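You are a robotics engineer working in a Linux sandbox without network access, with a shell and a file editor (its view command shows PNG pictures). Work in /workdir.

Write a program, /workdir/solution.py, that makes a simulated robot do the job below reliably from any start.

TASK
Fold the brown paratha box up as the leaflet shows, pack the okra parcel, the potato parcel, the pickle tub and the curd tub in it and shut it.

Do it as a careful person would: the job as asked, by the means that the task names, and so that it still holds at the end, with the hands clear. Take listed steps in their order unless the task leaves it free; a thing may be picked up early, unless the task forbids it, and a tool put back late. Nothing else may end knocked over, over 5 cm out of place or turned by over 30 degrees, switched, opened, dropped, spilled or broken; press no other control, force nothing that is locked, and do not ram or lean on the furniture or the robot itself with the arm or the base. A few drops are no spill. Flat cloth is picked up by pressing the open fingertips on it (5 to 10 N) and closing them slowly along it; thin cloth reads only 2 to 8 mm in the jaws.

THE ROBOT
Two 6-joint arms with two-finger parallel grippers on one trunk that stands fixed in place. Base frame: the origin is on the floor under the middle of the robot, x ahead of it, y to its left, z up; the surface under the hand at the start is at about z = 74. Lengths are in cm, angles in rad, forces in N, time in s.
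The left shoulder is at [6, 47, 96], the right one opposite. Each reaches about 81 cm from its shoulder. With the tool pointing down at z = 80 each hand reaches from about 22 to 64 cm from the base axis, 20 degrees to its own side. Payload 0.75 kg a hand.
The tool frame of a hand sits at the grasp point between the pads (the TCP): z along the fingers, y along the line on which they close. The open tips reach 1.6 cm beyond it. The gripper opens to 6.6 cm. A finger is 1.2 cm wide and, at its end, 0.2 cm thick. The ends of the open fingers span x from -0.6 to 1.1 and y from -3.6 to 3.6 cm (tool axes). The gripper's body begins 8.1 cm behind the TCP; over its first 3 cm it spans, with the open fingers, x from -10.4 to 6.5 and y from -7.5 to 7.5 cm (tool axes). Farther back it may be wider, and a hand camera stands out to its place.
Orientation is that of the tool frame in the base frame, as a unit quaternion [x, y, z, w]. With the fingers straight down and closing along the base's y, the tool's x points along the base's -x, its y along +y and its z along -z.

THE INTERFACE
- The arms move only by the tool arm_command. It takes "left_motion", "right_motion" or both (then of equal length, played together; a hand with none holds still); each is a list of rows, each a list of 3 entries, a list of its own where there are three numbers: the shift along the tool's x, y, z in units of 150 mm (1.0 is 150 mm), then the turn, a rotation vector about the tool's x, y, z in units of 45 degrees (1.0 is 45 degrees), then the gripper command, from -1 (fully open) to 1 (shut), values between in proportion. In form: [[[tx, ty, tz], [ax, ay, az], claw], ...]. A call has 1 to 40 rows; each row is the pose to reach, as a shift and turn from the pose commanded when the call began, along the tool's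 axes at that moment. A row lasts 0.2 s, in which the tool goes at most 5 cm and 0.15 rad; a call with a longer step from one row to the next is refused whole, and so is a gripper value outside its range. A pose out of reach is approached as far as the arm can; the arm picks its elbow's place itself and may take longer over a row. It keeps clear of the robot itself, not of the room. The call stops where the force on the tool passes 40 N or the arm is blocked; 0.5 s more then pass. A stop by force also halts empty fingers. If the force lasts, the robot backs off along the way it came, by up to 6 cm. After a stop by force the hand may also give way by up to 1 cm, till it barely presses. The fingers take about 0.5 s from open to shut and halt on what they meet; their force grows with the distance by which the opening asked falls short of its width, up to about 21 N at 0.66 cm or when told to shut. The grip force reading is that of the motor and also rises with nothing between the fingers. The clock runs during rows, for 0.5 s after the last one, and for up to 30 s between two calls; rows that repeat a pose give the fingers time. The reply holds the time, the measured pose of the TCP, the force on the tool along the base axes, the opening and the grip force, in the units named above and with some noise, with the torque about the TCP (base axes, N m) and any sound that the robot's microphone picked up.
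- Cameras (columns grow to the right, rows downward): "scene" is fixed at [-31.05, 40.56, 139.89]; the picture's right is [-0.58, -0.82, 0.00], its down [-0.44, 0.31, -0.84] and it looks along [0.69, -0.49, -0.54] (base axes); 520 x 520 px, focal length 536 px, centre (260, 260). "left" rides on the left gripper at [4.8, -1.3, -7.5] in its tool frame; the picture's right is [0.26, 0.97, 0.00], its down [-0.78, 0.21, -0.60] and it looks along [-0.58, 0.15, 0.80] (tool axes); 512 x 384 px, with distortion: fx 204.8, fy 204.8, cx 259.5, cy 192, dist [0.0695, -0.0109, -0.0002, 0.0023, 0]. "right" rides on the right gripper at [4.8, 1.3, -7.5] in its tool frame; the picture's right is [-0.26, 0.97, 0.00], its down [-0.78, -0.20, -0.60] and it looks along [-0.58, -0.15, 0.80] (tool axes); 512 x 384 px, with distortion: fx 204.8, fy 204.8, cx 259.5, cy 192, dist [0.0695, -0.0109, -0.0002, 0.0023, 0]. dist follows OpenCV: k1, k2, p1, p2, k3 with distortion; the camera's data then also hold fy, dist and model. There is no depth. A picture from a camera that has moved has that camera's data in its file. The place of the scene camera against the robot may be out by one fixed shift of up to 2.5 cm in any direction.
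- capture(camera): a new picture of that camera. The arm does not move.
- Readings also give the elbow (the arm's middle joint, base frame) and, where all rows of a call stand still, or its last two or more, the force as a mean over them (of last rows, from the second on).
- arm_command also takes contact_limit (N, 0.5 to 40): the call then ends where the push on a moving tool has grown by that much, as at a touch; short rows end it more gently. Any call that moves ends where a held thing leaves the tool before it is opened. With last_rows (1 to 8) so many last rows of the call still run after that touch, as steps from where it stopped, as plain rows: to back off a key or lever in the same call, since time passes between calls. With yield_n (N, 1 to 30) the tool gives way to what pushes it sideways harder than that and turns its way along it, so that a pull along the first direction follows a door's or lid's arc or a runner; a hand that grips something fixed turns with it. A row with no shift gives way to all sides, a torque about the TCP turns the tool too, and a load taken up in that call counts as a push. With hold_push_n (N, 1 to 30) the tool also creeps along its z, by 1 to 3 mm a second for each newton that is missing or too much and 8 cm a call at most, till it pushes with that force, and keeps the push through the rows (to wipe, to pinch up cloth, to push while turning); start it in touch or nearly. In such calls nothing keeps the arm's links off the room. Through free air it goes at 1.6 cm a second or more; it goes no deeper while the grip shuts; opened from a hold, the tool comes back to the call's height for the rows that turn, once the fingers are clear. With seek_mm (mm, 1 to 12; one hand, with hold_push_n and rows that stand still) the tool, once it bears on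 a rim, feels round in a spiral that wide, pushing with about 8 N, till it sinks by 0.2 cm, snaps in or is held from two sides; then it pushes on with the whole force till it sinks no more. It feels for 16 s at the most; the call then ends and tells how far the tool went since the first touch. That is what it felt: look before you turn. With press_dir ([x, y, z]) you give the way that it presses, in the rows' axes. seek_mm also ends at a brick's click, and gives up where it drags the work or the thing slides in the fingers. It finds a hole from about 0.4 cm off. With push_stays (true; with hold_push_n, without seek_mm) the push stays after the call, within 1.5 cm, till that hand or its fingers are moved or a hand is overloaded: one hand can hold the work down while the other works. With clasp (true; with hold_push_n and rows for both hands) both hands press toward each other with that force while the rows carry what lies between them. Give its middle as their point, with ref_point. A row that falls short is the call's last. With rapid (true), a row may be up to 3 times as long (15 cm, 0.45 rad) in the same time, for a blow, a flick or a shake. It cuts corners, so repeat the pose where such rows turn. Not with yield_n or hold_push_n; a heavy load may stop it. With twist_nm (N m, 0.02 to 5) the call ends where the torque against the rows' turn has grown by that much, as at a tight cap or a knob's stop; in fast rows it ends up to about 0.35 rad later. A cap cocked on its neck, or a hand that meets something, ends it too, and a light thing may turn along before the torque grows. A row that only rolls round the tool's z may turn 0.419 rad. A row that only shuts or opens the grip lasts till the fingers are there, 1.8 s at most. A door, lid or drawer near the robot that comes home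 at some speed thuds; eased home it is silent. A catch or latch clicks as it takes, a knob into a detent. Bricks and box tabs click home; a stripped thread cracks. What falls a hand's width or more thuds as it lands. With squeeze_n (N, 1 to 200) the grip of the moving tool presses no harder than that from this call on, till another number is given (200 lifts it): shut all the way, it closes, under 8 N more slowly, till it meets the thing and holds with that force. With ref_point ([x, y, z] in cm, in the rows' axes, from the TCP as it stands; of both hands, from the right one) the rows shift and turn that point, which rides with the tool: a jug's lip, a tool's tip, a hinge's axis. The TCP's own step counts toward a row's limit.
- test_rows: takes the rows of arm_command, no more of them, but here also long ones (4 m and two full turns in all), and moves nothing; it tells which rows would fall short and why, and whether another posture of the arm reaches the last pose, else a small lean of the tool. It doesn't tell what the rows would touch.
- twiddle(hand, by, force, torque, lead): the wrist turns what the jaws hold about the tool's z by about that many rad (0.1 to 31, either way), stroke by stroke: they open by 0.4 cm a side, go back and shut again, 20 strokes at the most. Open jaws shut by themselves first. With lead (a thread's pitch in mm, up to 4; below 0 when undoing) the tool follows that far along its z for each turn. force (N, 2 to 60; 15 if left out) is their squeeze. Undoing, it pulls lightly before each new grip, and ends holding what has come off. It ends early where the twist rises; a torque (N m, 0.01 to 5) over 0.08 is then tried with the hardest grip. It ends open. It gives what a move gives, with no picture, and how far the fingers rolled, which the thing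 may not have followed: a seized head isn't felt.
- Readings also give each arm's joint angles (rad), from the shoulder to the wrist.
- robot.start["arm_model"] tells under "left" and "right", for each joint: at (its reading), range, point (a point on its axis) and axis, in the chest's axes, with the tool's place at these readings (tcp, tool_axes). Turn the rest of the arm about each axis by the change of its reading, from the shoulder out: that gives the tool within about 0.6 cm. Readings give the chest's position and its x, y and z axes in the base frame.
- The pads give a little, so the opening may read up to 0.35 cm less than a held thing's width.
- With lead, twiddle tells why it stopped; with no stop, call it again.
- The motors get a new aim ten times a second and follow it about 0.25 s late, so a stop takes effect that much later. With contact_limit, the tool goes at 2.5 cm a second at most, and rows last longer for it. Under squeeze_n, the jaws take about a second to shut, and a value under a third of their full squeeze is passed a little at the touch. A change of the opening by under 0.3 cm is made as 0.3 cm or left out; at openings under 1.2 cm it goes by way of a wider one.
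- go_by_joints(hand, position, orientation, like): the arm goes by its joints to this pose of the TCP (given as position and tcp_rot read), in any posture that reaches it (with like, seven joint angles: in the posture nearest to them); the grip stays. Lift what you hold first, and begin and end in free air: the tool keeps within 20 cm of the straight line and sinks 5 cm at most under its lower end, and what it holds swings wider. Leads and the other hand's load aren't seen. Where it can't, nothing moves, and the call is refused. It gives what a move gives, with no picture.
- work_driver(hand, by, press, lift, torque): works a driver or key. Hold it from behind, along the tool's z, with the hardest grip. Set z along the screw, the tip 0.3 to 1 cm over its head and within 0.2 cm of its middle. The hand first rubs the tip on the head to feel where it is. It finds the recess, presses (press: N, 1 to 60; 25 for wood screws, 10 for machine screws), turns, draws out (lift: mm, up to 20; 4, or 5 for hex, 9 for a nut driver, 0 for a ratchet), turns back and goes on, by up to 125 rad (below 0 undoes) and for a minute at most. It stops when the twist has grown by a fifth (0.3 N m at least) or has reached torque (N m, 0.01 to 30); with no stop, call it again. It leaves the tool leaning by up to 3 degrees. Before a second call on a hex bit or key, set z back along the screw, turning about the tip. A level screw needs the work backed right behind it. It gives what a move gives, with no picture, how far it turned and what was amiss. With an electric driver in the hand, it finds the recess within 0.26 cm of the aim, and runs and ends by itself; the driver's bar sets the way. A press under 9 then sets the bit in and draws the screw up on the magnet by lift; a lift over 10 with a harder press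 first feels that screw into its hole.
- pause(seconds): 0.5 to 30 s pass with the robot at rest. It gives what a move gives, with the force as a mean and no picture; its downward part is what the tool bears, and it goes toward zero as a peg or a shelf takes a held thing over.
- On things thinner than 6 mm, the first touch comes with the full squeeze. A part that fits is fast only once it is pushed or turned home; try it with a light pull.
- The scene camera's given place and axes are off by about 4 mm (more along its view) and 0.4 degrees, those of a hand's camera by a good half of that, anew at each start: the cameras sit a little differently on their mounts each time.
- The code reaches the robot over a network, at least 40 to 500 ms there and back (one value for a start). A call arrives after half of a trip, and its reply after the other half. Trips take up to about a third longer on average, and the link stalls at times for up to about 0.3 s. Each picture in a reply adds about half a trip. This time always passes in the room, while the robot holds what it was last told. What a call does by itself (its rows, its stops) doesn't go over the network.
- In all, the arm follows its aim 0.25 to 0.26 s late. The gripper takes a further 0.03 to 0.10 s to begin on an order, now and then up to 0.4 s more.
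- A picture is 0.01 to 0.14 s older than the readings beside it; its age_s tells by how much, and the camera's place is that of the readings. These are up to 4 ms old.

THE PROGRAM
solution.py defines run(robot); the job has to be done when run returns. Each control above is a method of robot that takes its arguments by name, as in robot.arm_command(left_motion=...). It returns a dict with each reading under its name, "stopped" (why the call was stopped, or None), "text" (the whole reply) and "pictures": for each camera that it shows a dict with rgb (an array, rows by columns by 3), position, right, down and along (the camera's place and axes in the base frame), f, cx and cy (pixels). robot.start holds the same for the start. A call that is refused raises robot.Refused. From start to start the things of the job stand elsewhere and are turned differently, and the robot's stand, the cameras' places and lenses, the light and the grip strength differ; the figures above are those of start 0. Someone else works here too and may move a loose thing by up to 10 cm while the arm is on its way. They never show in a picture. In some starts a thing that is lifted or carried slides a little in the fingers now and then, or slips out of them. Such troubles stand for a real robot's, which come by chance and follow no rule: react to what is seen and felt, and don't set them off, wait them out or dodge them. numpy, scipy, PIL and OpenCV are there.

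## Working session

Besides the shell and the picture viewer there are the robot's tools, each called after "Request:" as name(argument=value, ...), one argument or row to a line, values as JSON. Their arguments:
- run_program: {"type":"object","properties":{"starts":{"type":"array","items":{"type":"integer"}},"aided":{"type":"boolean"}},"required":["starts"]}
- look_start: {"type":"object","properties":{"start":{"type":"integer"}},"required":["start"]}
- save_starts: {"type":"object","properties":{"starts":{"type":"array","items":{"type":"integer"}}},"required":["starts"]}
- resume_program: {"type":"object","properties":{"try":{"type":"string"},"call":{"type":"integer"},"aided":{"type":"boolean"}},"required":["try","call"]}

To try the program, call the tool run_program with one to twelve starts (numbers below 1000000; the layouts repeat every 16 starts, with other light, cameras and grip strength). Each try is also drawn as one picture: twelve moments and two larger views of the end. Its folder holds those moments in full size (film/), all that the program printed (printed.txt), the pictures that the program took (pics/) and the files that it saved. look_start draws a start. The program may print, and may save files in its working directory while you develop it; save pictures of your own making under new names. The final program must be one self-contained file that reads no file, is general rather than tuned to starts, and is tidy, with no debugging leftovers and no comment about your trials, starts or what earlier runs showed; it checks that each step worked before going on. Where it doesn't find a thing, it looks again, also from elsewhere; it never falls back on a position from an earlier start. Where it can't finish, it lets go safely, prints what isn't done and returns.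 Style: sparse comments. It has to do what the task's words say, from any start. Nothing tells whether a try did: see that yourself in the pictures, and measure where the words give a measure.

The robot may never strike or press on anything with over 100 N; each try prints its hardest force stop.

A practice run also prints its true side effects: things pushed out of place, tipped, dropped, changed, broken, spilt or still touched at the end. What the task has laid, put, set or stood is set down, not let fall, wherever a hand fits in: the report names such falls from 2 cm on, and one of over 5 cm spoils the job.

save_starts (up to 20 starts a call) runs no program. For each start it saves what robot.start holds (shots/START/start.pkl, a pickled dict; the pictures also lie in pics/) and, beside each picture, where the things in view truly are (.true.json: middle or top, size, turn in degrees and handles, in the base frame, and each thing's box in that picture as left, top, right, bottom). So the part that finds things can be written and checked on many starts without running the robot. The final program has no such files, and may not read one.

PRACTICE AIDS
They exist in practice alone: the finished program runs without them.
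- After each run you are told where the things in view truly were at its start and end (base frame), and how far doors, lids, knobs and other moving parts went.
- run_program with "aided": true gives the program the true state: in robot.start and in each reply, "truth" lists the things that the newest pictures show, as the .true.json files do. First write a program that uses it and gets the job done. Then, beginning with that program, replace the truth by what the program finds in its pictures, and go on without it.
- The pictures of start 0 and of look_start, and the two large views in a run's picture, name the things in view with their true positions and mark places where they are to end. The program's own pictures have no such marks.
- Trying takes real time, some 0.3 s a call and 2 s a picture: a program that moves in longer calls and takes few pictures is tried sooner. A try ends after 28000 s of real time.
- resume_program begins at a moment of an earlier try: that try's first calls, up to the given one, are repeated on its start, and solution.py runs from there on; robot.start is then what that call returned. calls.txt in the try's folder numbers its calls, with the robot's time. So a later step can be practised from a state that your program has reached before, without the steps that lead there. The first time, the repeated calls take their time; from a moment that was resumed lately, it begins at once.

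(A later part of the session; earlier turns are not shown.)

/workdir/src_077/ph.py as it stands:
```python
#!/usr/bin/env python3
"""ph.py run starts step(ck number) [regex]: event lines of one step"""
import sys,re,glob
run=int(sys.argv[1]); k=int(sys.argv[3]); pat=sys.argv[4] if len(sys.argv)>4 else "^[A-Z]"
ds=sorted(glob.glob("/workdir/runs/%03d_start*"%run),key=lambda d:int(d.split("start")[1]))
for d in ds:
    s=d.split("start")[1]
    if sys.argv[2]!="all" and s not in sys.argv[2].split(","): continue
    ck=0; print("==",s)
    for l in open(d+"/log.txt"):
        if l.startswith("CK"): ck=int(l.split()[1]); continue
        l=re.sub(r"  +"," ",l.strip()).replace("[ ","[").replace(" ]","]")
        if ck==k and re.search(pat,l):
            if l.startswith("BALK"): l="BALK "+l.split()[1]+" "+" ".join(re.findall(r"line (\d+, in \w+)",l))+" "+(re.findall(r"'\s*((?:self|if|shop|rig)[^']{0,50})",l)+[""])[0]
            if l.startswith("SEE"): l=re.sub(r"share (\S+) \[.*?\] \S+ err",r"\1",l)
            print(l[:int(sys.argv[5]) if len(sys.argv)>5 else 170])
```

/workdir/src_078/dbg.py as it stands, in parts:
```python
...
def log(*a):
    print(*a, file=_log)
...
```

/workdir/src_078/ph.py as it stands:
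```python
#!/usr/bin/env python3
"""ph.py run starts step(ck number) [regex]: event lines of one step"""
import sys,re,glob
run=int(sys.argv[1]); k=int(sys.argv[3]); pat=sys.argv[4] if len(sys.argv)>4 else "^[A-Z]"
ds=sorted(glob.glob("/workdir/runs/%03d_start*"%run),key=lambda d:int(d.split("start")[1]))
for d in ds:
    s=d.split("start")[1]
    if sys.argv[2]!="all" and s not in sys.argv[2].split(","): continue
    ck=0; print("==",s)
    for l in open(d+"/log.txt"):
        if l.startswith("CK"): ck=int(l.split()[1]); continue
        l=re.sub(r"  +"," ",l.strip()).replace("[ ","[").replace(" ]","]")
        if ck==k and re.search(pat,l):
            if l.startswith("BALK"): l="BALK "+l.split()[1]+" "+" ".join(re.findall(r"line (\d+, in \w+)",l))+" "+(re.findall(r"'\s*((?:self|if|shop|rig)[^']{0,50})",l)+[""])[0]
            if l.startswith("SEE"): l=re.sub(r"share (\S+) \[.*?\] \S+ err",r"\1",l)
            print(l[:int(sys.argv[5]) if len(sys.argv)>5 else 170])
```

```bash
cd /workdir/src; cat lib.py; cat works.py
```

```text
"""Offline harness."""
import os, sys, pickle, glob, time, json
D = os.path.dirname(os.path.abspath(__file__))
for _f in os.environ.get("PARTS", "kin.py rig.py see.py eyes.py room.py shop.py works.py items.py pack.py job.py").split():
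    if os.path.exists(f"{D}/{_f}"): exec(compile(open(f"{D}/{_f}").read(), _f, "exec"))
np.set_printoptions(precision=2, suppress=True, linewidth=200)
def start(i): return pickle.load(open(f"/workdir/shots/{i % 16}/start.pkl", "rb"))
class Fake:
    def __init__(s, i): s.start = start(i)
def load(f):
    d = pickle.load(open(f, "rb"))
    if d["pic"]["rgb"].ndim < 3: d["pic"]["rgb"] = cv2.imdecode(d["pic"]["rgb"], 1)
    return d
def true_state(card, T):
    b = T["brown paratha box"]; s = np.zeros(len(card.state))
    s[:2] = b["centre"][:2]; s[5] = wrap(math.radians(b["yaw"] + 180))
    for n in card.NAMES[1:]:
        if n in T: s[card.index(n)] = math.radians(T[n].get("now", 0))
    return s
def replay(run, i, last=20):
    fs = sorted(glob.glob(f"/workdir/runs/{run:03d}_start{i}/p*.pkl"))[:last]
    ds = [load(f) for f in fs]
    rig = Rig(Fake(i)); E = Eyes(rig)
    for h in HANDS: rig.arms[h].error = ds[-1]["error"][h]
    E.card.state = ds[-1]["state"]
    V = [View(d["pic"], rig.arms[d["pic"]["camera"]], E.tints[d["pic"]["camera"]]) for d in ds if d["pic"]["camera"] in HANDS]
    return rig, E, V, ds[-1]["truth"]
def view_of(f, i):
    d = load(f); h = d["pic"]["camera"]; arm = Arm(h, start(i)); arm.error = d["error"][h]
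    return View(d["pic"], arm, d["tints"].astype(float)), d
def draw(card, view, state=None, scale=1.5, extra=()):
    im = cv2.resize(view.rgb[:, :, ::-1] * (0.6 + 0.4 * view.clear[..., None]), None, fx=scale, fy=scale, interpolation=cv2.INTER_CUBIC).clip(0, 255).astype(np.uint8)
    for s, col in [(card.state if state is None else state, (0, 255, 0))] + [(e, (0, 0, 255)) for e in extra]:
        for q in card.outline_in(view, s)[1]: cv2.circle(im, tuple(int(v) for v in np.round((q + .5) * scale - .5)), 1, col, -1)
    return im[::-1, ::-1].copy()
def sheet(ims, cols, out="/workdir/v/m.png"):
    ims = list(ims) + [ims[0] * 0] * (-len(ims) % cols)
    cv2.imwrite(out, np.vstack([np.hstack(ims[i:i + cols]) for i in range(0, len(ims), cols)]))


def flap_edge(width, angle):
    """The outer lower edge of a raised flap: how far out from its crease and how high."""
    a = math.radians(angle)
    return vec(width * math.cos(a) + 0.1 * math.sin(a), width * math.sin(a) - 0.1 * math.cos(a) + 0.1)


class Fold(Work):
    """Overbends a flap in strokes: one fingertip holds the card down, the other finger moves the flap."""

    LEAN, HAIR, tries = 41, 0.014, 20

    def __init__(self, shop, name, middle, out, side, width, peak, enough, spots):
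        self.name, self.middle, self.out, self.side = name, middle, out, side
        self.width, self.peak, self.enough, self.spots = width, peak, enough, spots
        self.title, self.unsure, self.shapes = "fold the " + name, {name: (0, 111)}, [{name: 20}, {name: 90}]
        self.options = list(itertools.product((0, 10, -10, 20, -20), spots))
        self.reached = self.began = self.strokes = 0
        super().__init__(shop)

    def cost(self, option):
        return super().cost(option) + 0.15 * self.spots.index(option[1])

    def crease(self, card, skew, spot):
        return Crease(card, np.add(self.middle, spot * np.abs(self.out[::-1])), self.out, self.side, skew)

    def poses(self, card, *option):
        k, out = self.crease(card, *option), flap_edge(self.width, self.rest())[0]
        clear, lean = (0.4, -2.2) if self.flat() else (0.9, 0)
        poses = [k.pose(0, 1, 14, 0, FULL_GAP), k.pose(1, out + clear, 0.2, lean, FULL_GAP)]
        poses += [k.pose(-1, -inside, 0.2, lean, gap)
                  for inside, lean, gap in ((1, 14, 6), (3, 24, 6), (1, 38, 5.5), (3, self.LEAN, 5), (4, self.LEAN, 1))]
        return [(self.hand, p, R) for p, R, _ in poses]

    def rest(self):
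        return self.card[self.name] if self.card[self.name] > 6 else 0

    def load(self):
        """How far what the flap carries stands out beyond its edge, and how high."""
        return 0.0, 0.0

    def flat(self):
        return flap_edge(self.width, self.rest())[1] + self.load()[1] < 0.9

    def done(self):
        overbent = self.reached > self.peak - 12 or self.began > self.enough
        return overbent and self.rest() > self.enough - 7 * (self.strokes > 1)

    def gained(self):
        return self.rest() > self.began + 5

    def do(self, *option):
        k, rest, flat = self.crease(self.card, *option), self.rest(), self.flat()
        self.began, self.trim = rest, np.zeros(3)
        inside, depth = self.pick(k, rest) if flat else self.take(k, rest)
        if rest and not flat:
            self.reached = self.bend(k, rest, inside, depth)
        else:
            self.reached = self.swing(k, rest + (16 if flat else 3), inside, depth) if self.rig.squeeze(self.hand) > 2.5 else 0
        self.strokes += self.reached > self.peak - 12
        self.card[self.name] = max(rest, 0.61 * (self.reached - 16))
        if self.reached > 130:
            self.shop.touched({name: (-84, 0) for name, panel in Card.PANELS.items() if panel[0] == self.name})
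        self.release(k, self.shop.aside(self, option)[1:])

    def pick(self, k, rest):
        """Pinches a flat flap by its edge, with the outer fingertip a hair above the table, and lifts it a little."""
        rig, hand, (out, depth), lean = self.rig, self.hand, flap_edge(self.width, rest), -2.2
        self.go(*(k.pose(1, out + 0.4, height, lean, FULL_GAP) for height in (2.5, 0.45)), within=0.1, squeeze_n=200)
        inside, table = rig.gap(hand) - out - 0.4, np.inf
        for force in (6, 14):
            self.bear(k, [k.pose(-1, -inside, 0.17, lean, rig.gap(hand), FULL_GAP)] * 2, -force * UP)
        for _ in range(9):
            outer, inner = self.tip(k, 1)[1], self.tip(k, -1)[1]
            if inner > 0.9:
                raise Balked
            table = min(table, outer)
            if outer > table + self.HAIR and inner - outer < 0.2:
                break
            lean += max(0.2, 5 * (inner - outer - 0.135 + self.HAIR))
            self.bear(k, [k.pose(-1, -inside, 0.17, lean, rig.gap(hand), FULL_GAP)], -20 * UP)
        inside, push = -self.tip(k, -1)[0], -20 * UP - 6 * k.out
        gap = inside + out
        for _ in range(3):
            self.bear(k, [k.pose(-1, -inside, 0.17, lean, gap, gap - 0.55)] * 3, push, squeeze_n=8)
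            gap = rig.gap(hand)
            if rig.squeeze(hand) > 3.5:
                break
        k.point = k.point + (self.tip(k, 1)[0] - out + 0.05) * k.out
        inside = -self.tip(k, -1)[0]
        self.bear(k, [k.pose(-1, -inside, 0.17, lean + more, gap, gap - 0.6) for more in (0.4, 0.8, 1.3, 2, 3, 5, 7.5)], push, turn=0.14)
        return inside, depth

    def take(self, k, rest):
        """Sets the fingers astride the flap; tells how far inside the one stands and how deep the other has the edge."""
        rig, hand = self.rig, self.hand
        (out, depth), (overhang, rim) = flap_edge(self.width, rest), self.load()
        end = flap_edge(self.width, self.peak)
        gap = min(FULL_GAP, out + max(3.2, 0.5 - end[0] - end[1] * math.tan(math.radians(self.LEAN))))
        far = max(out, 0.1) + overhang
        self.go(*(k.pose(1, far + 0.9, height, 0, gap) for height in (depth + rim + 2.5, 0.8)), squeeze_n=200)
        self.go(k.pose(1, far - 0.2, min(0.6, depth + rim - 0.5), 0, gap), step=0.45)
        k.point = k.point + min(self.tip(k, 1)[0] - far - 0.05, 0.2) * k.out
        inside = rig.gap(hand) - far
        for force in (6, 12):
            self.bear(k, [k.pose(-1, -inside, 0.17, 0, rig.gap(hand), gap)] * 2, -force * UP)
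        if depth < 1.5:
            self.bear(k, [k.pose(-1, -inside, 0.17, 0, inside + out, inside + out - 0.6)] * 3, -18 * UP, squeeze_n=6)
            k.point = k.point + (self.tip(k, 1)[0] - out + 0.05) * k.out
        if self.tip(k, -1)[1] > 0.9:
            raise Balked
        return -self.tip(k, -1)[0], depth - self.tip(k, 1)[1]

    def arc(self, k, angles, inside, depth, nip):
        """Poses that lean the hand inwards and close it as the flap goes over, short of where its edge would jam."""
        steps = []
        for angle in angles:
            reach = flap_edge(self.width, angle) + (inside, -0.17)
            span, slope = np.linalg.norm(reach), math.degrees(math.atan2(reach[1], reach[0]))
            lean = max(slope - math.degrees(math.asin(min(1, depth / span))), angle - 80, 0)
            if lean > self.LEAN and angle - self.LEAN < 42:
                break
            lean = min(lean, self.LEAN)
            gap = span * math.cos(math.radians(slope - lean))
            if angle > 90 + lean:
                gap = (inside * math.sin(math.radians(angle)) + 0.17) / math.sin(math.radians(angle - lean))
            steps.append((angle, k.pose(-1, -inside, 0.17, lean, gap, max(0.01, gap - nip))))
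        return steps

    def swing(self, k, first, inside, depth):
        """One quick stroke with the edge pinched; tells the angle reached."""
        angles, ways = zip(*self.arc(k, [*np.arange(first, 42, 8), 44, 47, 50, 53], inside, depth, 0.8))
        self.bear(k, ways, -26 * UP - 4 * k.out, step=2, turn=0.14, squeeze_n=8, carrying=True)
        return angles[-1] if self.rig.squeeze(self.hand) > 1 else 20

    def bend(self, k, rest, inside, depth):
        """A slow stroke, till the flap jams or has gone far enough; tells the angle reached."""
        rig, gentle = self.rig, inside < 2.15
        last = min(self.peak, 40 + 24 * inside if gentle else 180)
        steps = self.arc(k, np.arange(rest + 3, last + 1, 3.0), inside, depth, 0.8 if gentle else 0.35)
        reached, least = rest, np.inf
        for group in np.array_split(np.arange(len(steps)), len(steps) // 4 or 1) if steps else ():
            angles, ways = zip(*(steps[i] for i in group))
            if not self.bear(k, ways, -26 * UP - 4 * k.out, 0.5, squeeze_n=12 if gentle else 200):
                break
            lag = (rig.pose(self.hand)[0] - rig.goal(self.hand)[0]) @ k.out
            if angles[-1] < 105 and lag > least + 0.45:
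                break
            reached, least = angles[-1], min(least, lag)
        return reached

    def release(self, k, away):
        """Lets the flap spring back; the inner fingertip holds the box meanwhile, unless the flap lies on it."""
        rig, hand = self.rig, self.hand
        along, fingers, gap = self.tip(k, -1)[0], rig.pose(hand)[1][:, 2], rig.gap(hand)
        lean = min(self.LEAN, math.degrees(math.atan2(fingers @ k.out, -fingers[2])))
        if gap > 1.6:
            self.bear(k, [k.pose(-1, along, 0.17, lean, wider) for wider in np.arange(FULL_GAP, min(gap, 6.5), -0.4)[::-1]], -18 * UP)
            ways = [k.pose(-1, along - 0.2, 1.5, lean, FULL_GAP)]
        else:
            ways = [k.pose(-1, along, 0.9, lean, gap, rig.opening[hand])] * 2
            ways += [k.pose(-1, along, 0.9, lean, wider) for wider in np.arange(FULL_GAP, gap + 0.6, -0.8)[::-1]]
            ways += [k.pose(-1, along, 1.0, max(0, min(lean, self.rest() - 80)), FULL_GAP)]
        self.move(*ways, k.pose(-1, along + 0.3, 8 + 0.6 * self.load()[1], 0, FULL_GAP), away)


class FrontWall(Fold):
    """Raises the front wall, with its inner wall already bent, far enough for a finger to get under it."""

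    def __init__(self, shop):
        super().__init__(shop, "front wall", (0, 9.95), (0, 1), -1, 5.72, 68, 22, (-2, 0, 2))
        self.unsure = {"front wall": (0, 60), "left side": (62, 100), "right side": (62, 100)}
        self.shapes = [{}]

    def load(self):
        return max(0, 5.1 * math.cos(math.radians(self.rest() + self.card["wall top"] + self.card["inner wall"] + 2))), 5.1

    def done(self):
        return self.rest() > self.enough


class Ear(Work):
    """Turns an ear in: one fingertip stands inside the corner, the other sweeps round it."""

    ANCHOR, PEAK, BEHIND = vec(-2.3, -2.6), 135, [(3.7, 0.1), (2.9, 1.5), (1.6, 2.7)]
    options = [(0, 1), (0, -1)]

    def __init__(self, shop, sx, sy):
        self.signs, side = vec(sx, sy), "left" if sx > 0 else "right"
        self.name = "%s %s ear" % (side, "front" if sy > 0 else "back")
        self.title, self.unsure = "turn in the " + self.name, {self.name: (-84, 111), side + " side": (62, 100)}
        super().__init__(shop)

    def cost(self, option):
        return super().cost(option) + 0.5 * (option[1] < 0)

    def pose(self, card, way, finger, height):
        span = np.subtract(finger, self.ANCHOR)
        k = Crease(card, self.signs * (self.ANCHOR + (9.6, 9.7)), self.signs * unit(span), -way * self.signs[1])
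        return k, k.pose(-1, 0, height, 4, min(FULL_GAP, np.linalg.norm(span)))

    def sweep(self, angle):
        clear = 0.85 - 0.75 * min(1, angle / 110)
        return max(3.0, self.ANCHOR @ polar(angle + 90)) * polar(angle + 90) + clear * polar(angle)

    def poses(self, card, _, way):
        stations = [(self.BEHIND[0], 14), (self.BEHIND[0], 0.2)] + [(self.sweep(angle), 0.2) for angle in (0, 70, self.PEAK)]
        return [(self.hand, *self.pose(card, way, *station)[1][:2]) for station in stations]

    def done(self):
        return self.card[self.name] > 55

    def check(self, option):
        self.shop.hover(self, option)
        return self.done() or super().check(option)

    def do(self, _, way):
        def pose(finger, height):
            return self.pose(self.card, way, finger, height)

        self.go(*(pose(self.BEHIND[0], height)[1] for height in (7, 1.0)), squeeze_n=200)
        k, down = pose(self.BEHIND[0], 0.17)
        self.trim = np.zeros(3)
        for force in (4, 14):
            self.bear(k, [down] * 2, -force * UP)
        if self.tip(k, -1)[1] > 0.9:
            raise Balked
        steps = [pose(finger, 0.17) for finger in self.BEHIND[1:] + [self.sweep(angle) for angle in range(0, self.PEAK + 1, 15)]]
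        for i in range(0, len(steps), 2):
            self.bear(steps[i][0], [step[1] for step in steps[i:i + 2]], -18 * UP, 0.5)
        self.card[self.name] = 72
        opened = [(self.sweep(self.PEAK), 0.8)] * 2 + [(self.ANCHOR + gap * polar(120), 0.8) for gap in (1.2, 2.2)]
        self.move(*(pose(*station)[1] for station in opened + [((-2.6, 3.6), 1), ((-2.6, 3.6), 8)]), step=1.5)


class Roll(Work):
    """The right hand holds the floor down; the left raises the front wall, rolls the inner wall over and pinches
    both together. Then the right presses on their top till the tabs click."""

    hand, title = "left", "roll the front wall over and latch it"
    options = list(itertools.product((-25, -15, -33), (12, 0, 22)))
    unsure = {"front wall": (15, 65), "left side": (62, 100), "right side": (62, 100)}
    LOCKS = ["front wall", "wall top", "inner wall", "left side", "right side", "left front ear", "right front ear"]

    def cost(self, option):
        return self.handicap[option] + abs(option[0] + 25) / 12 + abs(option[1] - 12) / 25

    @staticmethod
    def creases(card, skew, hold_skew):
        return Crease(card, (-1.5, 9.95), (0, 1), -1, skew), Crease(card, (1.5, -7.5), (1, 0), -1, hold_skew), Crease(card, (7, 9.6), (1, 0), -1)

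    @staticmethod
    def under(angle, clear=0.0):
        """The place of a fingertip whose finger bears the front wall at this angle."""
        steep = max(angle, 55)
        along, height = 5.72 * polar(angle) - 1.4 * polar(steep) + (0.1 + clear) * polar(steep - 90)
        return vec(along, max(height + 0.1, 0.55))

    @staticmethod
    def rolling(k, angle):
        """One finger behind the front wall, the other tip on the inner wall as it points down by this angle."""
        s = np.clip(angle / 60, 0, 1)
        inner = vec(0.3 - 0.75 * s, 5.75 - 0.45 * s) - 4 * polar(angle) + 0.1 * polar(angle + 90)
        lean, along = math.radians(np.interp(angle, (-15, 40, 70, 90), (33, 22, 10, 4))), 0.4 - 0.3 * s
        return k.between(vec(along, inner[1] - (along - inner[0]) * math.tan(lean)), inner, 0.2)

    @staticmethod
    def pinching(k):
        return k.pose(1, 0.1, 1.0, -1, 0.65, 0)

    def poses(self, card, *option):
        k, hold, top = self.creases(card, *option)
        left = [k.pose(1, *self.under(angle, 0.7), lean, FULL_GAP) for angle, lean in ((25, -35), (86, -43))]
        left += [self.rolling(k, angle) for angle in (-15, 40, 90)] + [self.pinching(k)]
        right = [hold.pose(0, 0, height, 0, 3) for height in (15, 0.2)] + [top.pose(0, 0, height, -30, 0) for height in (9, 5.5)]
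        return [("right", p, R) for p, R, _ in right] + [("left", p, R) for p, R, _ in left]

    def done(self):
        return bool(self.card.locked)

    def follow(self, ways, trimmed, **options):
        """Moves on by a little; what the hand falls short of along some directions is added to the next move."""
        self.move(*[(p + self.trim, R, gap) for p, R, gap in ways], step=0.5, **options)
        lack = ways[-1][0] - self.rig.pose(self.hand)[0]
        self.trim = self.trim + 0.6 * sum(np.clip(lack @ direction, -0.5, 0.5) * direction for direction in trimmed)
        if lack[2] < -2.0:
            raise Balked

    def do(self, *option):
        rig, card, shop = self.rig, self.card, self.shop
        _, hold, _ = self.creases(card, *option)
        self.go(hold.pose(0, 0, 8, 0, 3), hold.pose(0, 0, 1, 0, 3), hand="right")
        for force in (5, 20):
            self.move(*[hold.pose(0, 0, 0.2, 0, 3)] * 2, hand="right", push=-force * UP, at=hold.offset(0, 3))
        shop.fly("left", *shop.vantage("left", card.at(0, 8), card.at(-5, 23, 21)))
        if shop.track("left") < 0.5:
            raise Balked
        k, _, top = self.creases(card, *option)
        first = self.under(card["front wall"], 0.7)
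        shop.fly("left", *k.pose(1, *(first + 7 * polar(55)), -35, FULL_GAP))
        self.go(k.pose(1, *first, -35, FULL_GAP), step=2, squeeze_n=200)
        self.trim, rig.clicks = np.zeros(3), 0
        for angles in np.array_split(np.linspace(card["front wall"], 75, 9), 3) + [(80,), (83,), (85,), (86,)]:
            self.follow([k.pose(1, *self.under(angle), np.interp(angle, (60, 83), (-35, -43)), FULL_GAP) for angle in angles], (k.out, UP))
        card["front wall"] = 48
        self.follow([k.pose(1, *self.under(86), -42, 5.6)] * 2, (k.out, UP))
        for angles in np.split(np.arange(-15, 91, 5), (1, 2, 3, 4, 5, 7, 9, 12, 15, 18, 21)):
            self.follow([self.rolling(k, angle) for angle in angles], (k.out,), push=-3 * UP)
        card["wall top"] = 28
        self.move(*[self.pinching(k)] * 3, squeeze_n=7)
        if self.latch(k, top):
            card.locked = self.LOCKS
            for name in self.LOCKS:
                card[name] = 90
        rig.grip("left", 3 if card.locked else FULL_GAP)
        self.move(k.pose(0, -0.2, 11, -10, rig.opening["left"]))

    def latch(self, k, top):
        """Presses on the top of the wall, whose place the pinching hand gives; tells if both tabs clicked."""
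        rig = self.rig
        p, R = rig.goal("right")
        self.move((p + 9 * UP, R), hand="right")
        middle = top.point + (self.tip(k, 0)[0] + 0.23) * k.out
        for aside in (0, -0.5, 0.5):
            top.point = middle + aside * k.out
            self.go(top.pose(0, 0, 9, -30, 0), top.pose(0, 0, 6.5, -30, 0), hand="right", within=0.08)
            for force in (3, 12, 20, 27, 33, 38, 44, 50, 50):
                rig.move("right", *[top.pose(0, 0, 5.5, -30, 0)] * 2, push=-force * UP)
                if rig.clicks > 1 or self.tip(top, 0, "right")[1] < 4.9:
                    break
            self.move(top.pose(0, 0, 9, -30, 0), hand="right")
            if rig.clicks > 1:
                return True
        return False


class Held(Work):
    """A step for which the left hand stands astride the front wall and presses on the floor of the box."""

    @staticmethod
    def holding(card, skew, height):
        k = Crease(card, (-2.5, 9.72), (0, 1), -1, skew)
        return k, k.pose(-1, -1.1, height, 5, 2.6)

    def cost(self, option):
        return self.handicap[option] + abs(option[0] + 20) / 25

    def poses(self, card, skew, *option):
        look = Crease(card, (-5, -14), (0, -1), 1).pose(0, 0, 17, 0, 0)
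        return ([("right", p, R) for p, R, _ in [look] + self.reaching(card, *option)]
                + [("left", *self.holding(card, skew, height)[1][:2]) for height in (11, 0.2)])

    def do(self, skew, *option):
        rig, shop = self.rig, self.shop
        k, down = self.holding(self.card, skew, 0.17)
        above, entry, low = (self.holding(self.card, skew, height)[1] for height in (11, 6.5, 1))
        shop.fly("left", *above)
        self.go(entry, hand="left")
        self.go(low, hand="left", step=2)
        for force in (5, 20):
            self.move(down, down, hand="left", push=-force * UP, at=k.offset(-1, 2.6))
        if self.tip(k, -1, "left")[1] > 0.9 or shop.track("right") < 0.5:
            raise Balked
        self.work(*option)
        self.move(low, above, hand="left")


class BackEars(Held):
    """Overbends the back ears, so that they rest out of the back wall's way."""

    title = "set the back ears square"
    options = list(itertools.product((-25, -12, -35), (-12, 0, 12), (25, 12, 0)))
    unsure = {"left back ear": (50, 111), "right back ear": (50, 111)}

    def cost(self, option):
        return super().cost(option) + abs(option[1] + 12) / 60 + abs(option[2] - 25) / 60

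    @staticmethod
    def pushing(card, sign, skew, angle, height=3.7, clear=0.0):
        normal = polar(-angle)
        x, y = 3.2 * polar(-angle - 90) + normal * (0.1 + clear + vec(0.6, 0.45))
        return Crease(card, (sign * (9.6 + x), y - 9.7), (0, -1), 1, skew).pose(0, 0, height, 0, 0)

    def reaching(self, card, *skews):
        return [self.pushing(card, sign, skew, angle) for sign, skew in zip((1, -1), skews) for angle in (70, 166)]

    def done(self):
        return min(self.card[name] for name in self.unsure) > 81

    def work(self, *skews):
        for sign, skew, name in zip((1, -1), skews, self.unsure):
            first = min(self.card[name], 70)
            self.go(*(self.pushing(self.card, sign, skew, first, height, 1) for height in (9, 3.7)))
            self.move(*(self.pushing(self.card, sign, skew, angle) for angle in (80, 95, 110, 125, 140, 155, 166)), step=0.6)
            self.card[name] = 90
            self.move(*(self.pushing(self.card, sign, skew, *way) for way in ((130,), (90,), (80, 3.7, 0.5), (80, 9, 0.5))), step=1.5)


class BackWall(Held):
    """Takes the lid by its flap and swings it over the box, which creases the back wall."""

    title, tries = "raise the back wall", 2
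    options = list(itertools.product((-25, -12, -35), (0, 12, -12)))
    shapes = [{"back wall": 10}, {"back wall": 90}]
    unsure = {"back wall": (0, 60), "lid": (-30, 30), "lid flap": (40, 100)}

    def cost(self, option):
        return super().cost(option) + abs(option[1]) / 25

    @staticmethod
    def swung(card, skew, angle, gap=0, up=0.0, pull=-0.15):
        flap = (24.5 + pull) * polar(angle) + (2.4 + up) * polar(min(angle + 63, 135))
        return Crease(card, (0, -9.95), (0, -1), 1, skew).pose(0, *flap, min(angle - 27, 45), gap)

    def reaching(self, card, skew):
        return [self.swung(card, skew, angle) for angle in range(0, 104, 17)]

    def done(self):
        return lid_end(self.card)[1] > 2.2

    def work(self, skew):
        card = self.card
        first = math.degrees(math.atan2(*lid_end(card)[::-1]))
        self.shop.fly("right", *self.swung(card, skew, first, 3, 9, 0))
        self.go(self.swung(card, skew, first, 3, 0, 0), step=2)
        self.rig.grip("right", 0, squeeze_n=200)
        self.move(*(self.swung(card, skew, angle) for angle in np.linspace(first, 103, 21)))
        self.move(*(self.swung(card, skew, angle) for angle in range(95, 29, -5)))
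        self.rig.grip("right", 3)
        card["back wall"], card["lid"] = 20, -2
        self.move(self.swung(card, skew, 30, 3, 6))


def on_lid(wall, lid, distance, off=0.0):
    """A place on the lid's outside, as seen along the back wall's lower crease."""
    return 5.28 * polar(wall) + distance * polar(wall + lid) + off * polar(wall + lid - 90) + (0, 0.1)


def lid_end(card):
    return on_lid(card["back wall"], card["lid"], 19.22)
```

```bash
cd /workdir/src; ./ph.py 78 58 10 | head -20 | cut -c1-200;  ./lg.py 78 58 863 877 wt,l,lf,bw,llw,rlw,lbe,rbe | cut -c1-170; for s in 48 50 51 52 53 55 56 57 58 60 62 63; do python3 - <<EOF
import pickle,glob,sys,re
d=glob.glob("/workdir/runs/078_start$s")[0]
L=open(d+"/log.txt").read().split("\n")
k=[i for i,l in enumerate(L) if l.startswith("CK 10")][0]
out={}
for l in L[:k+5]:
    for n,v in re.findall(r" (llw|rlw|lf|lbe|rbe|ble|bre)=(-?\d+)(?![\d/])",l): out[n]=v
print($s,out)
EOF
done
```

```text
== 58
PLAN 863 shut the lid with its flaps inside here (0,) slack 2.0 room 4.1
SEE 865 r1 0.97 [0.42 -0.12] -0.0 ls=90/90
SEE 872 l1 0.72 [6.29 -17.94] 3.7 bw=87/90 l=49/36 lf=66/62 ls=90/90
SEE 874 l1 0.50 [5.96 -6.34] 31.6 bw=94/90 l=86/36 lf=43/84 ls=90/90
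BALK 875 1171, in carry_out 1806, in do 
PLAN 879 shut the lid with its flaps inside here (-12,) slack -8.3 room 4.3 -> [36. -21.5 16.04] (0, 0, 1)
SEE 882 r1 0.96 [0.67 -0.15] -0.2 bw=25/29 l=38/14 lf=43/63 ls=90/90
SEE 884 r2 0.88 [0.58 -0.25] 0.1 bw=20/29 l=30/14 lf=44/63 ls=90/90
SEE 886 r3 0.95 [0.72 -0.32] -0.4 bw=20/29 l=29/14 lf=44/63
SEE 897 r1 0.91 [0.47 -0.08] -0.2 bw=20/29 l=29/14 lf=44/63 ls=90/90
SEE 903 l1 0.76 [6.1 -18.09] 1.2 bw=89/90 l=53/36 lf=33/62 ls=90/89
SEE 905 l1 0.49 [-2.62 -8.58] -2.0 bw=86/90 l=53/34 lf=36/72 ls=90/89
BALK 906 1171, in carry_out 1806, in do 
PLAN 910 shut the lid with its flaps inside here (12,) slack 2.0 room 0.1 -> [36. -18.5 12.03] (0, 0, 1)
SEE 913 r1 0.94 [0.71 -0.27] -0.4 bw=21/30 l=33/14 lf=36/61 ls=90/89
SEE 915 r2 0.98 [0.57 -0.34] -0.0 bw=24/30 l=27/14 lf=36/61 ls=90/89
SEE 917 r3 0.96 [0.82 -0.37] -0.6 bw=24/30 l=27/14 lf=36/61 lbe=96/91
SEE 930 r1 0.99 [0.46 -0.1] 0.5 bw=24/30 l=26/14 lf=36/61 ls=90/90
SEE 936 l1 0.76 [5.56 -17.82] 6.3 bw=91/90 l=52/36 lf=29/61 ls=90/90
SEE 863 recheck share 0.00 [ 34.59 -24.34] 16 err [ 0.39 -0.14] 0.1
ITEM 863 curd tub True 0.64 [29.1, -19.8, 75.6] err [ 0.56 -0.03 0. ]
PLAN 863 shut the lid with its flaps inside here (0,) slack 2.0 room 4.1
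864 r13 -4.3,-4.3,19.5 e-0.0,-0.0,-0.1 F2,1,2 g6.54/0  | 34.2,-24.2 16 bw=19 lbe=91 l=7 rbe=87 wt=86
SEE 865 r1 share 0.97 [ 34.62 -24.32] 16 err [ 0.42 -0.12] -0.0 ls=90/90
866 r13 0.7,-36.2,17.0 e-0.0,-0.1,-0.0 F1,-2,2 g1.95/0  | 34.2,-24.2 16 bw=19 lbe=91 llw=82 l=7 lf=62 rbe=87 rlw=95
867 r6 0.6,-32.1,2.0 e-0.2,0.3,-0.5 F5,-4,-3 g0.0/24  | 34.2,-24.2 16 bw=19 lbe=91 llw=82 l=7 lf=62 rbe=87 rlw=95
868 r1 0.7,-32.3,2.5 e-0.0,0.1,0.0 F3,-2,-3 g0.0/23  | 34.2,-24.2 16 bw=19 lbe=91 llw=82 l=7 lf=62 rbe=87 rlw=95
869 r32 0.8,-4.8,14.6 e0.4,-0.5,1.0 F-3,-5,8 g0.0/24  | 33.0,-18.3 15 bw=90 lbe=92 llw=82 l=37 lf=62 rbe=90 rlw=95 wt=86 MOVED okra parcel [34.8, -24.1, 75.4] y105 t0 MOV
870 r3 0.6,-5.4,15.7 e-0.1,0.0,0.2 F-0,-1,-3 g6.5/0  | 31.7,-14.6 14 bw=90 lbe=92 llw=81 l=36 lf=62 rbe=91 rlw=95 wt=86 MOVED okra parcel [33.5, -20.9, 75.4] y103 t0 MOVE
871 l16 6.6,17.3,19.1 e0.1,0.2,0.1 F1,0,2 g6.51/0  | 31.7,-14.6 14 bw=90 lbe=92 llw=81 l=36 lf=62 rbe=91 rlw=95 wt=86
SEE 872 l1 share 0.72 [ 37.99 -32.54] 18 err [ 6.29 -17.94] 3.7 bw=87/90 l=49/36 lf=66/62 ls=90/90
873 l10 -4.3,2.8,22.3 e-0.3,-0.1,0.3 F1,-1,2 g6.5/0  | 31.7,-14.6 14 bw=90 lbe=91 llw=81 l=36 lf=82 rbe=90 rlw=95 wt=86
SEE 874 l1 share 0.50 [ 37.66 -20.94] 46 err [ 5.96 -6.34] 31.6 bw=94/90 l=86/36 lf=43/84 ls=90/90
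875 l16 11.4,51.4,28.1 e0.3,-0.0,0.1 F2,-2,1 g6.51/0  | 31.7,-14.6 14 bw=90 lbe=91 llw=81 l=36 lf=63 rbe=90 rlw=95 wt=86
BALK 875 [' File "solution.py", line 1171, in carry_out', ' work.do(*option)', ' ~~~~~~~^^^^^^^^^', ' File "solution.py", line 1806, in do']
876 l5 11.5,51.4,28.9 e0.2,0.0,0.0 F-3,1,-2 g6.51/0  | 31.7,-14.6 14 bw=90 lbe=91 llw=81 l=36 lf=63 rbe=90 rlw=95 wt=86
877 l3 11.4,51.6,33.0 e0.0,0.2,0.1 F1,-0,-3 g6.51/0  | 31.7,-14.6 14 bw=90 lbe=91 llw=81 l=36 lf=63 rbe=90 rlw=95 wt=86
48 {'lbe': '88', 'rbe': '89', 'llw': '98', 'lf': '61', 'rlw': '96'}
50 {'lbe': '90', 'rbe': '89', 'lf': '61', 'llw': '99', 'rlw': '92'}
51 {'lbe': '90', 'rbe': '90', 'lf': '62', 'llw': '97', 'rlw': '93'}
52 {'lbe': '89', 'rbe': '86', 'llw': '86', 'lf': '61', 'rlw': '90'}
53 {'rbe': '88', 'lbe': '89', 'llw': '86', 'lf': '62', 'rlw': '97'}
55 {'lbe': '90', 'rbe': '90', 'lf': '62', 'llw': '99', 'rlw': '94'}
56 {'lbe': '90', 'rbe': '88', 'llw': '82', 'rlw': '92', 'lf': '62'}
57 {'lbe': '88', 'rbe': '87', 'lf': '60', 'llw': '85', 'rlw': '95'}
58 {'lbe': '91', 'rbe': '87', 'llw': '82', 'lf': '62', 'rlw': '95'}
60 {'lbe': '90', 'rbe': '87', 'llw': '95', 'lf': '62', 'rlw': '98'}
62 {'lbe': '90', 'rbe': '90', 'llw': '86', 'lf': '62', 'rlw': '93'}
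63 {'lbe': '90', 'rbe': '90', 'llw': '94', 'lf': '62', 'rlw': '91'}
```

```bash
cd /workdir/src; cat folds.py; ./folds.py 78 all 6 | cut -c1-330
```

```text
#!/usr/bin/env python3
"""folds.py run starts step: one line per fold stroke"""
import sys,re,glob
run=int(sys.argv[1]); ks=[int(k) for k in sys.argv[3].split(",")]
for d in sorted(glob.glob("/workdir/runs/%03d_start*"%run),key=lambda d:int(d.split("start")[1])):
    s=d.split("start")[1]
    if sys.argv[2]!="all" and s not in sys.argv[2].split(","): continue
    ck=0; out=[]; cur=None; L=open(d+"/log.txt").read().split("\n")
    for i,l in enumerate(L):
        if l.startswith("CK"): ck=int(l.split()[1])
        if ck not in ks: continue
        if l.startswith("BALK"): out.append("BALK"+l.split()[1])
        m=re.match(r"TAKE (\d+) (.*) rest (\d+) inside (\S+) depth (\S+) skew (\S+)",l)
        if m:
            sh="".join(w[0] for w in m[2].split()); 
            ang=lambda l:float((re.findall(r" %s=(-?\d+)(?: |$)"%sh,l)+["0"])[0])
            r0=ang(L[i-1]); peak=0; to="-"
            for j in range(i+1,len(L)):
                if L[j].startswith("BEND"): to=L[j].split()[-1]
                if L[j][:1].isdigit(): peak=max(peak,ang(L[j])); last=ang(L[j])
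                if re.match("SEE|BALK|TAKE|CK",L[j]): break
            out.append("%s@%s[k%s i%s d%s] %s/%.0f>%s/%.0f>%.0f"%(sh,m[1],m[6],m[4],m[5],m[3],r0,to,peak,last))
    print("==",s," | ".join(out))
== 48 llw@492[k20 i1.6 d0.00] 0/10>53/53>23 | llw@503[k20 i2.5 d1.60] 22/21>175/145>81 | llw@525[k20 i4.4 d4.55] 82/81>163/170>170 | BALK533 | BALK537 | BALK541 | llw@562[k0 i4.0 d4.64] 99/98>174/160>98 | lf@596[k0 i1.4 d0.00] 0/0>-/0>0 | lf@610[k0 i1.5 d0.00] 0/10>20/16>16 | lf@621[k0 i2.0 d0.97] 12/15>60/68>31 | lf@635[k0 i2.6
== 50 lf@413[k0 i1.8 d0.00] 0/11>53/54>23 | lf@428[k0 i2.4 d1.67] 23/23>119/115>61 | llw@462[k20 i1.5 d0.00] 0/10>53/54>24 | llw@473[k20 i2.5 d1.85] 24/23>174/145>82 | llw@498[k20 i4.6 d4.52] 81/82>174/172>100 | rlw@529[k0 i1.3 d0.00] 0/10>20/0>0 | rlw@543[k0 i1.2 d0.00] 0/10>20/1>1 | rlw@557[k0 i1.2 d0.00] 0/10>50/51>22 | rlw@5
== 51 lf@498[k0 i1.7 d0.00] 0/10>53/54>23 | lf@508[k10 i2.3 d1.67] 23/22>119/118>64 | llw@531[k20 i1.6 d0.00] 0/10>53/54>24 | llw@552[k20 i2.3 d1.61] 22/23>175/148>82 | llw@577[k20 i4.1 d4.43] 82/82>175/171>98 | rlw@609[k-10 i1.1 d0.00] 0/10>50/50>22 | rlw@619[k0 i2.1 d1.74] 24/22>90/96>51 | rlw@633[k0 i3.3 d3.36] 49/51>172/162>
== 52 llw@439[k10 i1.7 d0.00] 0/10>20/0>0 | llw@452[k10 i1.8 d0.00] 0/11>53/54>24 | llw@473[k10 i2.4 d1.72] 23/23>173/151>86 | lf@508[k0 i1.5 d0.00] 0/11>53/54>23 | lf@518[k0 i2.3 d1.74] 24/23>120/120>64 | rlw@550[k0 i1.0 d0.00] 0/10>50/50>21 | rlw@560[k0 i2.1 d1.71] 24/21>66/68>32 | rlw@573[k0 i2.6 d2.37] 33/32>174/156>90
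== 53 llw@433[k10 i1.7 d0.00] 0/11>53/54>23 | llw@454[k10 i2.6 d1.72] 22/22>172/151>87 | lf@487[k0 i1.5 d0.00] 0/10>53/54>23 | lf@497[k0 i2.4 d1.74] 23/22>119/119>63 | rlw@526[k0 i1.1 d0.00] 0/10>50/51>21 | rlw@536[k0 i2.0 d1.61] 22/21>76/76>37 | rlw@550[k0 i2.6 d2.65] 36/37>174/154>89 | rlw@569[k0 i4.3 d4.53] 84/89>174/169>97
== 55 lf@601[k0 i1.6 d0.00] 0/11>20/7>7 | lf@615[k0 i1.7 d0.00] 0/18>53/61>28 | lf@625[k0 i2.5 d1.94] 25/26>121/123>65 | llw@655[k10 i1.8 d0.00] 0/11>53/54>24 | llw@666[k10 i2.6 d1.95] 25/22>172/146>82 | llw@688[k10 i4.6 d4.53] 81/82>174/172>99 | rlw@720[k10 i1.2 d0.00] 0/10>50/49>21 | rlw@730[k10 i2.3 d1.67] 22/20>175/143>81 | 
== 56 llw@473[k10 i1.5 d0.00] 0/12>53/54>24 | llw@484[k10 i2.6 d1.73] 24/22>174/146>82 | lf@519[k0 i1.5 d0.00] 0/10>53/54>23 | lf@529[k0 i2.3 d1.57] 21/21>120/118>63 | rlw@563[k0 i1.3 d0.00] 0/10>53/54>23 | rlw@573[k0 i2.1 d1.78] 24/23>90/94>47 | rlw@587[k0 i3.3 d3.22] 46/47>175/160>92
== 57 lf@439[k0 i1.4 d0.00] 0/10>53/53>22 | lf@449[k0 i2.4 d1.76] 22/20>118/111>59 | llw@473[k20 i1.8 d0.00] 0/10>53/53>22 | llw@484[k20 i2.6 d1.81] 24/21>78/78>38 | llw@498[k20 i3.2 d2.84] 39/33>174/151>86 | rlw@533[k0 i1.4 d0.00] 0/10>20/0>0 | rlw@550[k0 i1.4 d0.00] 0/11>20/12>12 | rlw@563[k0 i2.0 d0.97] 13/12>73/71>33 | rlw@5
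== 58 llw@449[k10 i1.5 d0.00] 0/10>53/53>23 | llw@461[k10 i2.5 d1.72] 23/22>173/147>83 | lf@497[k0 i1.5 d0.00] 0/10>53/54>18 | lf@513[k0 i2.2 d1.41] 19/18>121/119>64 | rlw@551[k0 i-0.5 d0.00] 0/0>-/0>0 | rlw@566[k0 i1.4 d0.00] 0/10>20/0>0 | rlw@581[k10 i1.3 d0.00] 0/10>20/1>1 | rlw@596[k10 i1.3 d0.00] 0/10>53/54>23 | rlw@610[k0 
== 60 llw@519[k10 i1.4 d0.00] 0/10>53/52>22 | llw@530[k10 i2.5 d1.65] 22/21>172/147>84 | llw@550[k20 i4.5 d4.58] 88/84>175/168>96 | lf@577[k0 i1.5 d0.00] 0/10>53/53>23 | lf@587[k0 i2.4 d1.85] 24/23>120/126>66 | rlw@622[k0 i1.4 d0.00] 0/10>20/0>0 | rlw@635[k0 i1.5 d0.00] 0/11>20/0>0 | rlw@648[k0 i1.4 d0.00] 0/10>20/0>0 | rlw@661[
== 62 llw@497[k10 i1.7 d0.00] 0/10>53/53>24 | llw@508[k20 i2.6 d1.69] 21/22>174/150>87 | lf@545[k0 i1.7 d0.00] 0/11>53/54>24 | lf@555[k0 i2.5 d1.91] 23/21>71/67>36 | lf@569[k0 i3.0 d2.93] 38/33>119/122>64 | rlw@600[k0 i0.9 d0.00] 0/10>50/50>22 | rlw@610[k0 i1.9 d1.86] 23/22>74/75>37 | rlw@624[k0 i2.7 d2.79] 36/37>174/158>93
== 63 llw@415[k20 i1.4 d0.00] 0/10>53/55>24 | llw@426[k20 i2.4 d1.73] 23/23>77/86>47 | llw@442[k20 i3.5 d3.32] 47/47>173/165>94 | lf@473[k0 i1.9 d0.00] 0/10>20/20>20 | lf@484[k0 i2.4 d1.78] 23/16>83/67>33 | lf@502[k0 i2.9 d2.87] 40/32>121/121>64 | rlw@535[k10 i1.5 d0.00] 0/10>53/54>24 | rlw@545[k10 i2.2 d1.93] 25/23>76/85>46 | r
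```

```bash
cd /workdir/src; ./folds.py 78 all 1 | sed -e 's/ | /\n/g' -e 's/== [0-9]* //' | awk -F'[ >]' '{print}' | grep -E ">1[5-7][0-9]/" | sed -e 's/@[0-9]*//' | awk '{print $1,$2,$4}' | tr '\n' ';' | cut -c1-2500; echo; ./lg.py 78 48 524 545 llw,bw,l | cut -c1-150
```

```text
ls[k0 i3.1 50/48>170/155>87;rs[k0 i2.4 45/45>171/149>84;rs[k0 i4.4 85/86>169/162>91;ls[k20 i2.2 29/28>170/146>85;ls[k20 i4.9 81/85>171/165>94;rs[k0 i2.6 43/45>169/151>88;ls[k10 i2.3 33/29>171/142>81;ls[k20 i4.8 80/82>170/165>96;rs[k10 i2.6 47/48>170/149>87;rs[k0 i4.4 87/87>171/162>93;ls[k10 i2.3 32/28>170/145>82;rs[k0 i2.6 46/47>172/150>86;rs[k0 i4.7 85/86>169/163>94;rs[k0 i2.4 40/42>169/150>87;rs[k0 i4.7 86/87>170/164>93;ls[k0 i3.0 44/42>170/154>87;ls[k0 i2.3 31/28>169/143>80;ls[k0 i4.9 79/81>169/166>97;rs[k0 i4.4 86/85>170/161>92;ls[k0 i2.2 33/31>171/145>84;ls[k0 i4.7 82/84>169/165>94;rs[k0 i2.7 47/47>170/154>87;ls[k20 i2.4 35/28>170/141>78;rs[k0 i2.8 46/47>172/154>88;ls[k0 i2.4 34/32>169/145>81;ls[k0 i5.1 80/82>170/165>96;rs[k0 i2.6 44/45>170/154>89;ls[k10 i2.3 34/30>172/149>86;rs[k0 i2.5 43/45>172/149>85;rs[k0 i4.6 86/87>170/164>93;ls[k10 i2.3 32/27>170/140>78;ls[k10 i4.9 74/79>158/162>95;ls[k0 i5.0 91/90>169/164>97;rs[k0 i2.9 49/50>172/154>89;ls[k10 i2.3 33/30>171/146>84;rs[k0 i2.8 47/49>170/156>90;

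524 r2 7.3,-24.0,1.5 e-0.0,-0.1,-0.1 F0,1,9 g5.11/0  | 35.5,-16.9 -31 llw=81
525 r2 7.3,-24.0,1.5 e-0.0,-0.1,-0.2 F1,2,13 g5.11/0  | 35.5,-16.9 -31 llw=81
TAKE 525 left lid wing rest 82 inside 4.4 depth 4.55 skew 20
526 r6 6.6,-24.0,2.1 e-0.2,-0.1,-0.2 F2,2,21 g4.74/0  | 35.5,-16.9 -31 llw=103
527 r5 5.7,-24.0,2.4 e-0.2,-0.0,-0.2 F1,-1,29 g4.22/0  | 35.5,-16.9 -31 llw=119
528 r5 4.9,-24.0,2.2 e-0.2,-0.1,-0.3 F4,1,26 g3.11/0  | 35.5,-16.9 -31 llw=138
529 r4 5.4,-23.9,2.0 e-0.1,-0.1,-0.3 F7,-3,24 g2.41/0  | 35.4,-16.9 -32 llw=144
530 r4 5.2,-23.9,1.8 e-0.0,-0.1,-0.3 F6,-2,26 g1.85/0  | 35.4,-16.9 -32 llw=154
531 r4 5.0,-23.9,1.6 e0.1,-0.2,-0.3 F6,-2,25 g1.22/0  | 35.4,-16.9 -32 llw=164
532 r4 5.0,-24.0,1.5 e0.4,-0.2,-0.1 F6,0,17 g0.78/0 right hand out of reach, approached as f | 35.4,-16.9 -32 llw=169
BEND 532 to 163
533 r25 4.9,-24.0,1.5 e-16.2,0.8,-14.0 F4,-0,18 g0.67/22 right hand out of reach, approached as f | 35.4,-16.9 -32 llw=170
BALK 533 [' File "solution.py", line 1346, in release', ' self.move(*ways, k.pose(-1, along + 0.3, 8 + 0.6 * self.load()[1], 0, FULL_GAP), away)', ' ~
534 r5 6.0,-23.9,2.4 e1.1,0.1,0.1 F1,1,3 g2.33/0 right hand out of reach, approached as f | 35.4,-16.9 -32 llw=131
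535 r6 4.4,-23.7,3.7 e1.8,-1.0,-7.3 F9,0,-5 g6.55/0 right hand out of reach, approached as f | 35.4,-16.8 -32 llw=98
PLAN 535 fold the left lid wing here (20, 2) slack 0.3 room 3.9 -> [ 39. -5. -24.07] (0, 0, 1)
537 r12 4.2,-23.2,5.0 e-5.8,-23.9,-10.5 F4,3,-6 g6.55/0 right hand out of reach, approached as f | 35.4,-16.8 -32 llw=98
BALK 537 [' File "solution.py", line 1113, in look_from', ' self.fly(hand, p, R)', ' ~~~~~~~~^^^^^^^^^^^^', ' File "solution.py", line 1067, in fly']
538 r5 4.1,-23.2,5.1 e-0.1,-0.0,-0.7 F6,3,-7 g6.55/0 right hand out of reach, approached as f | 35.4,-16.8 -32 llw=98
539 r5 4.1,-23.2,5.1 e2.4,-1.4,-5.9 F5,3,-7 g6.55/0 right hand out of reach, approached as f | 35.4,-16.8 -32 llw=98
PLAN 539 fold the left lid wing here (20, 2) slack 0.3 room 3.9 -> [ 39. -5. -24.07] (0, 0, -1)
541 r11 4.1,-23.1,5.6 e13.4,-23.5,-9.9 F4,5,-7 g6.55/0 right hand out of reach, approached as f | 35.4,-16.8 -32 llw=98
BALK 541 [' File "solution.py", line 1113, in look_from', ' self.fly(hand, p, R)', ' ~~~~~~~~^^^^^^^^^^^^', ' File "solution.py", line 1067, in fly']
542 r5 4.1,-23.0,6.7 e-0.0,0.0,0.2 F5,7,-7 g6.55/0  | 35.4,-16.8 -32 llw=98
543 r3 1.2,-21.8,11.3 e-0.4,-0.1,0.3 F0,-0,-3 g6.55/0  | 35.4,-16.8 -32 llw=98
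PLAN 543 fold the left lid wing here (20, 2) slack 0.3 room 3.9 -> [ 39. -5. -24.07] (0, -5, 1)
545 r8 9.4,-4.2,15.7 e-0.6,0.1,0.2 F-2,-5,0 g6.55/0  | 35.4,-16.8 -32 
```

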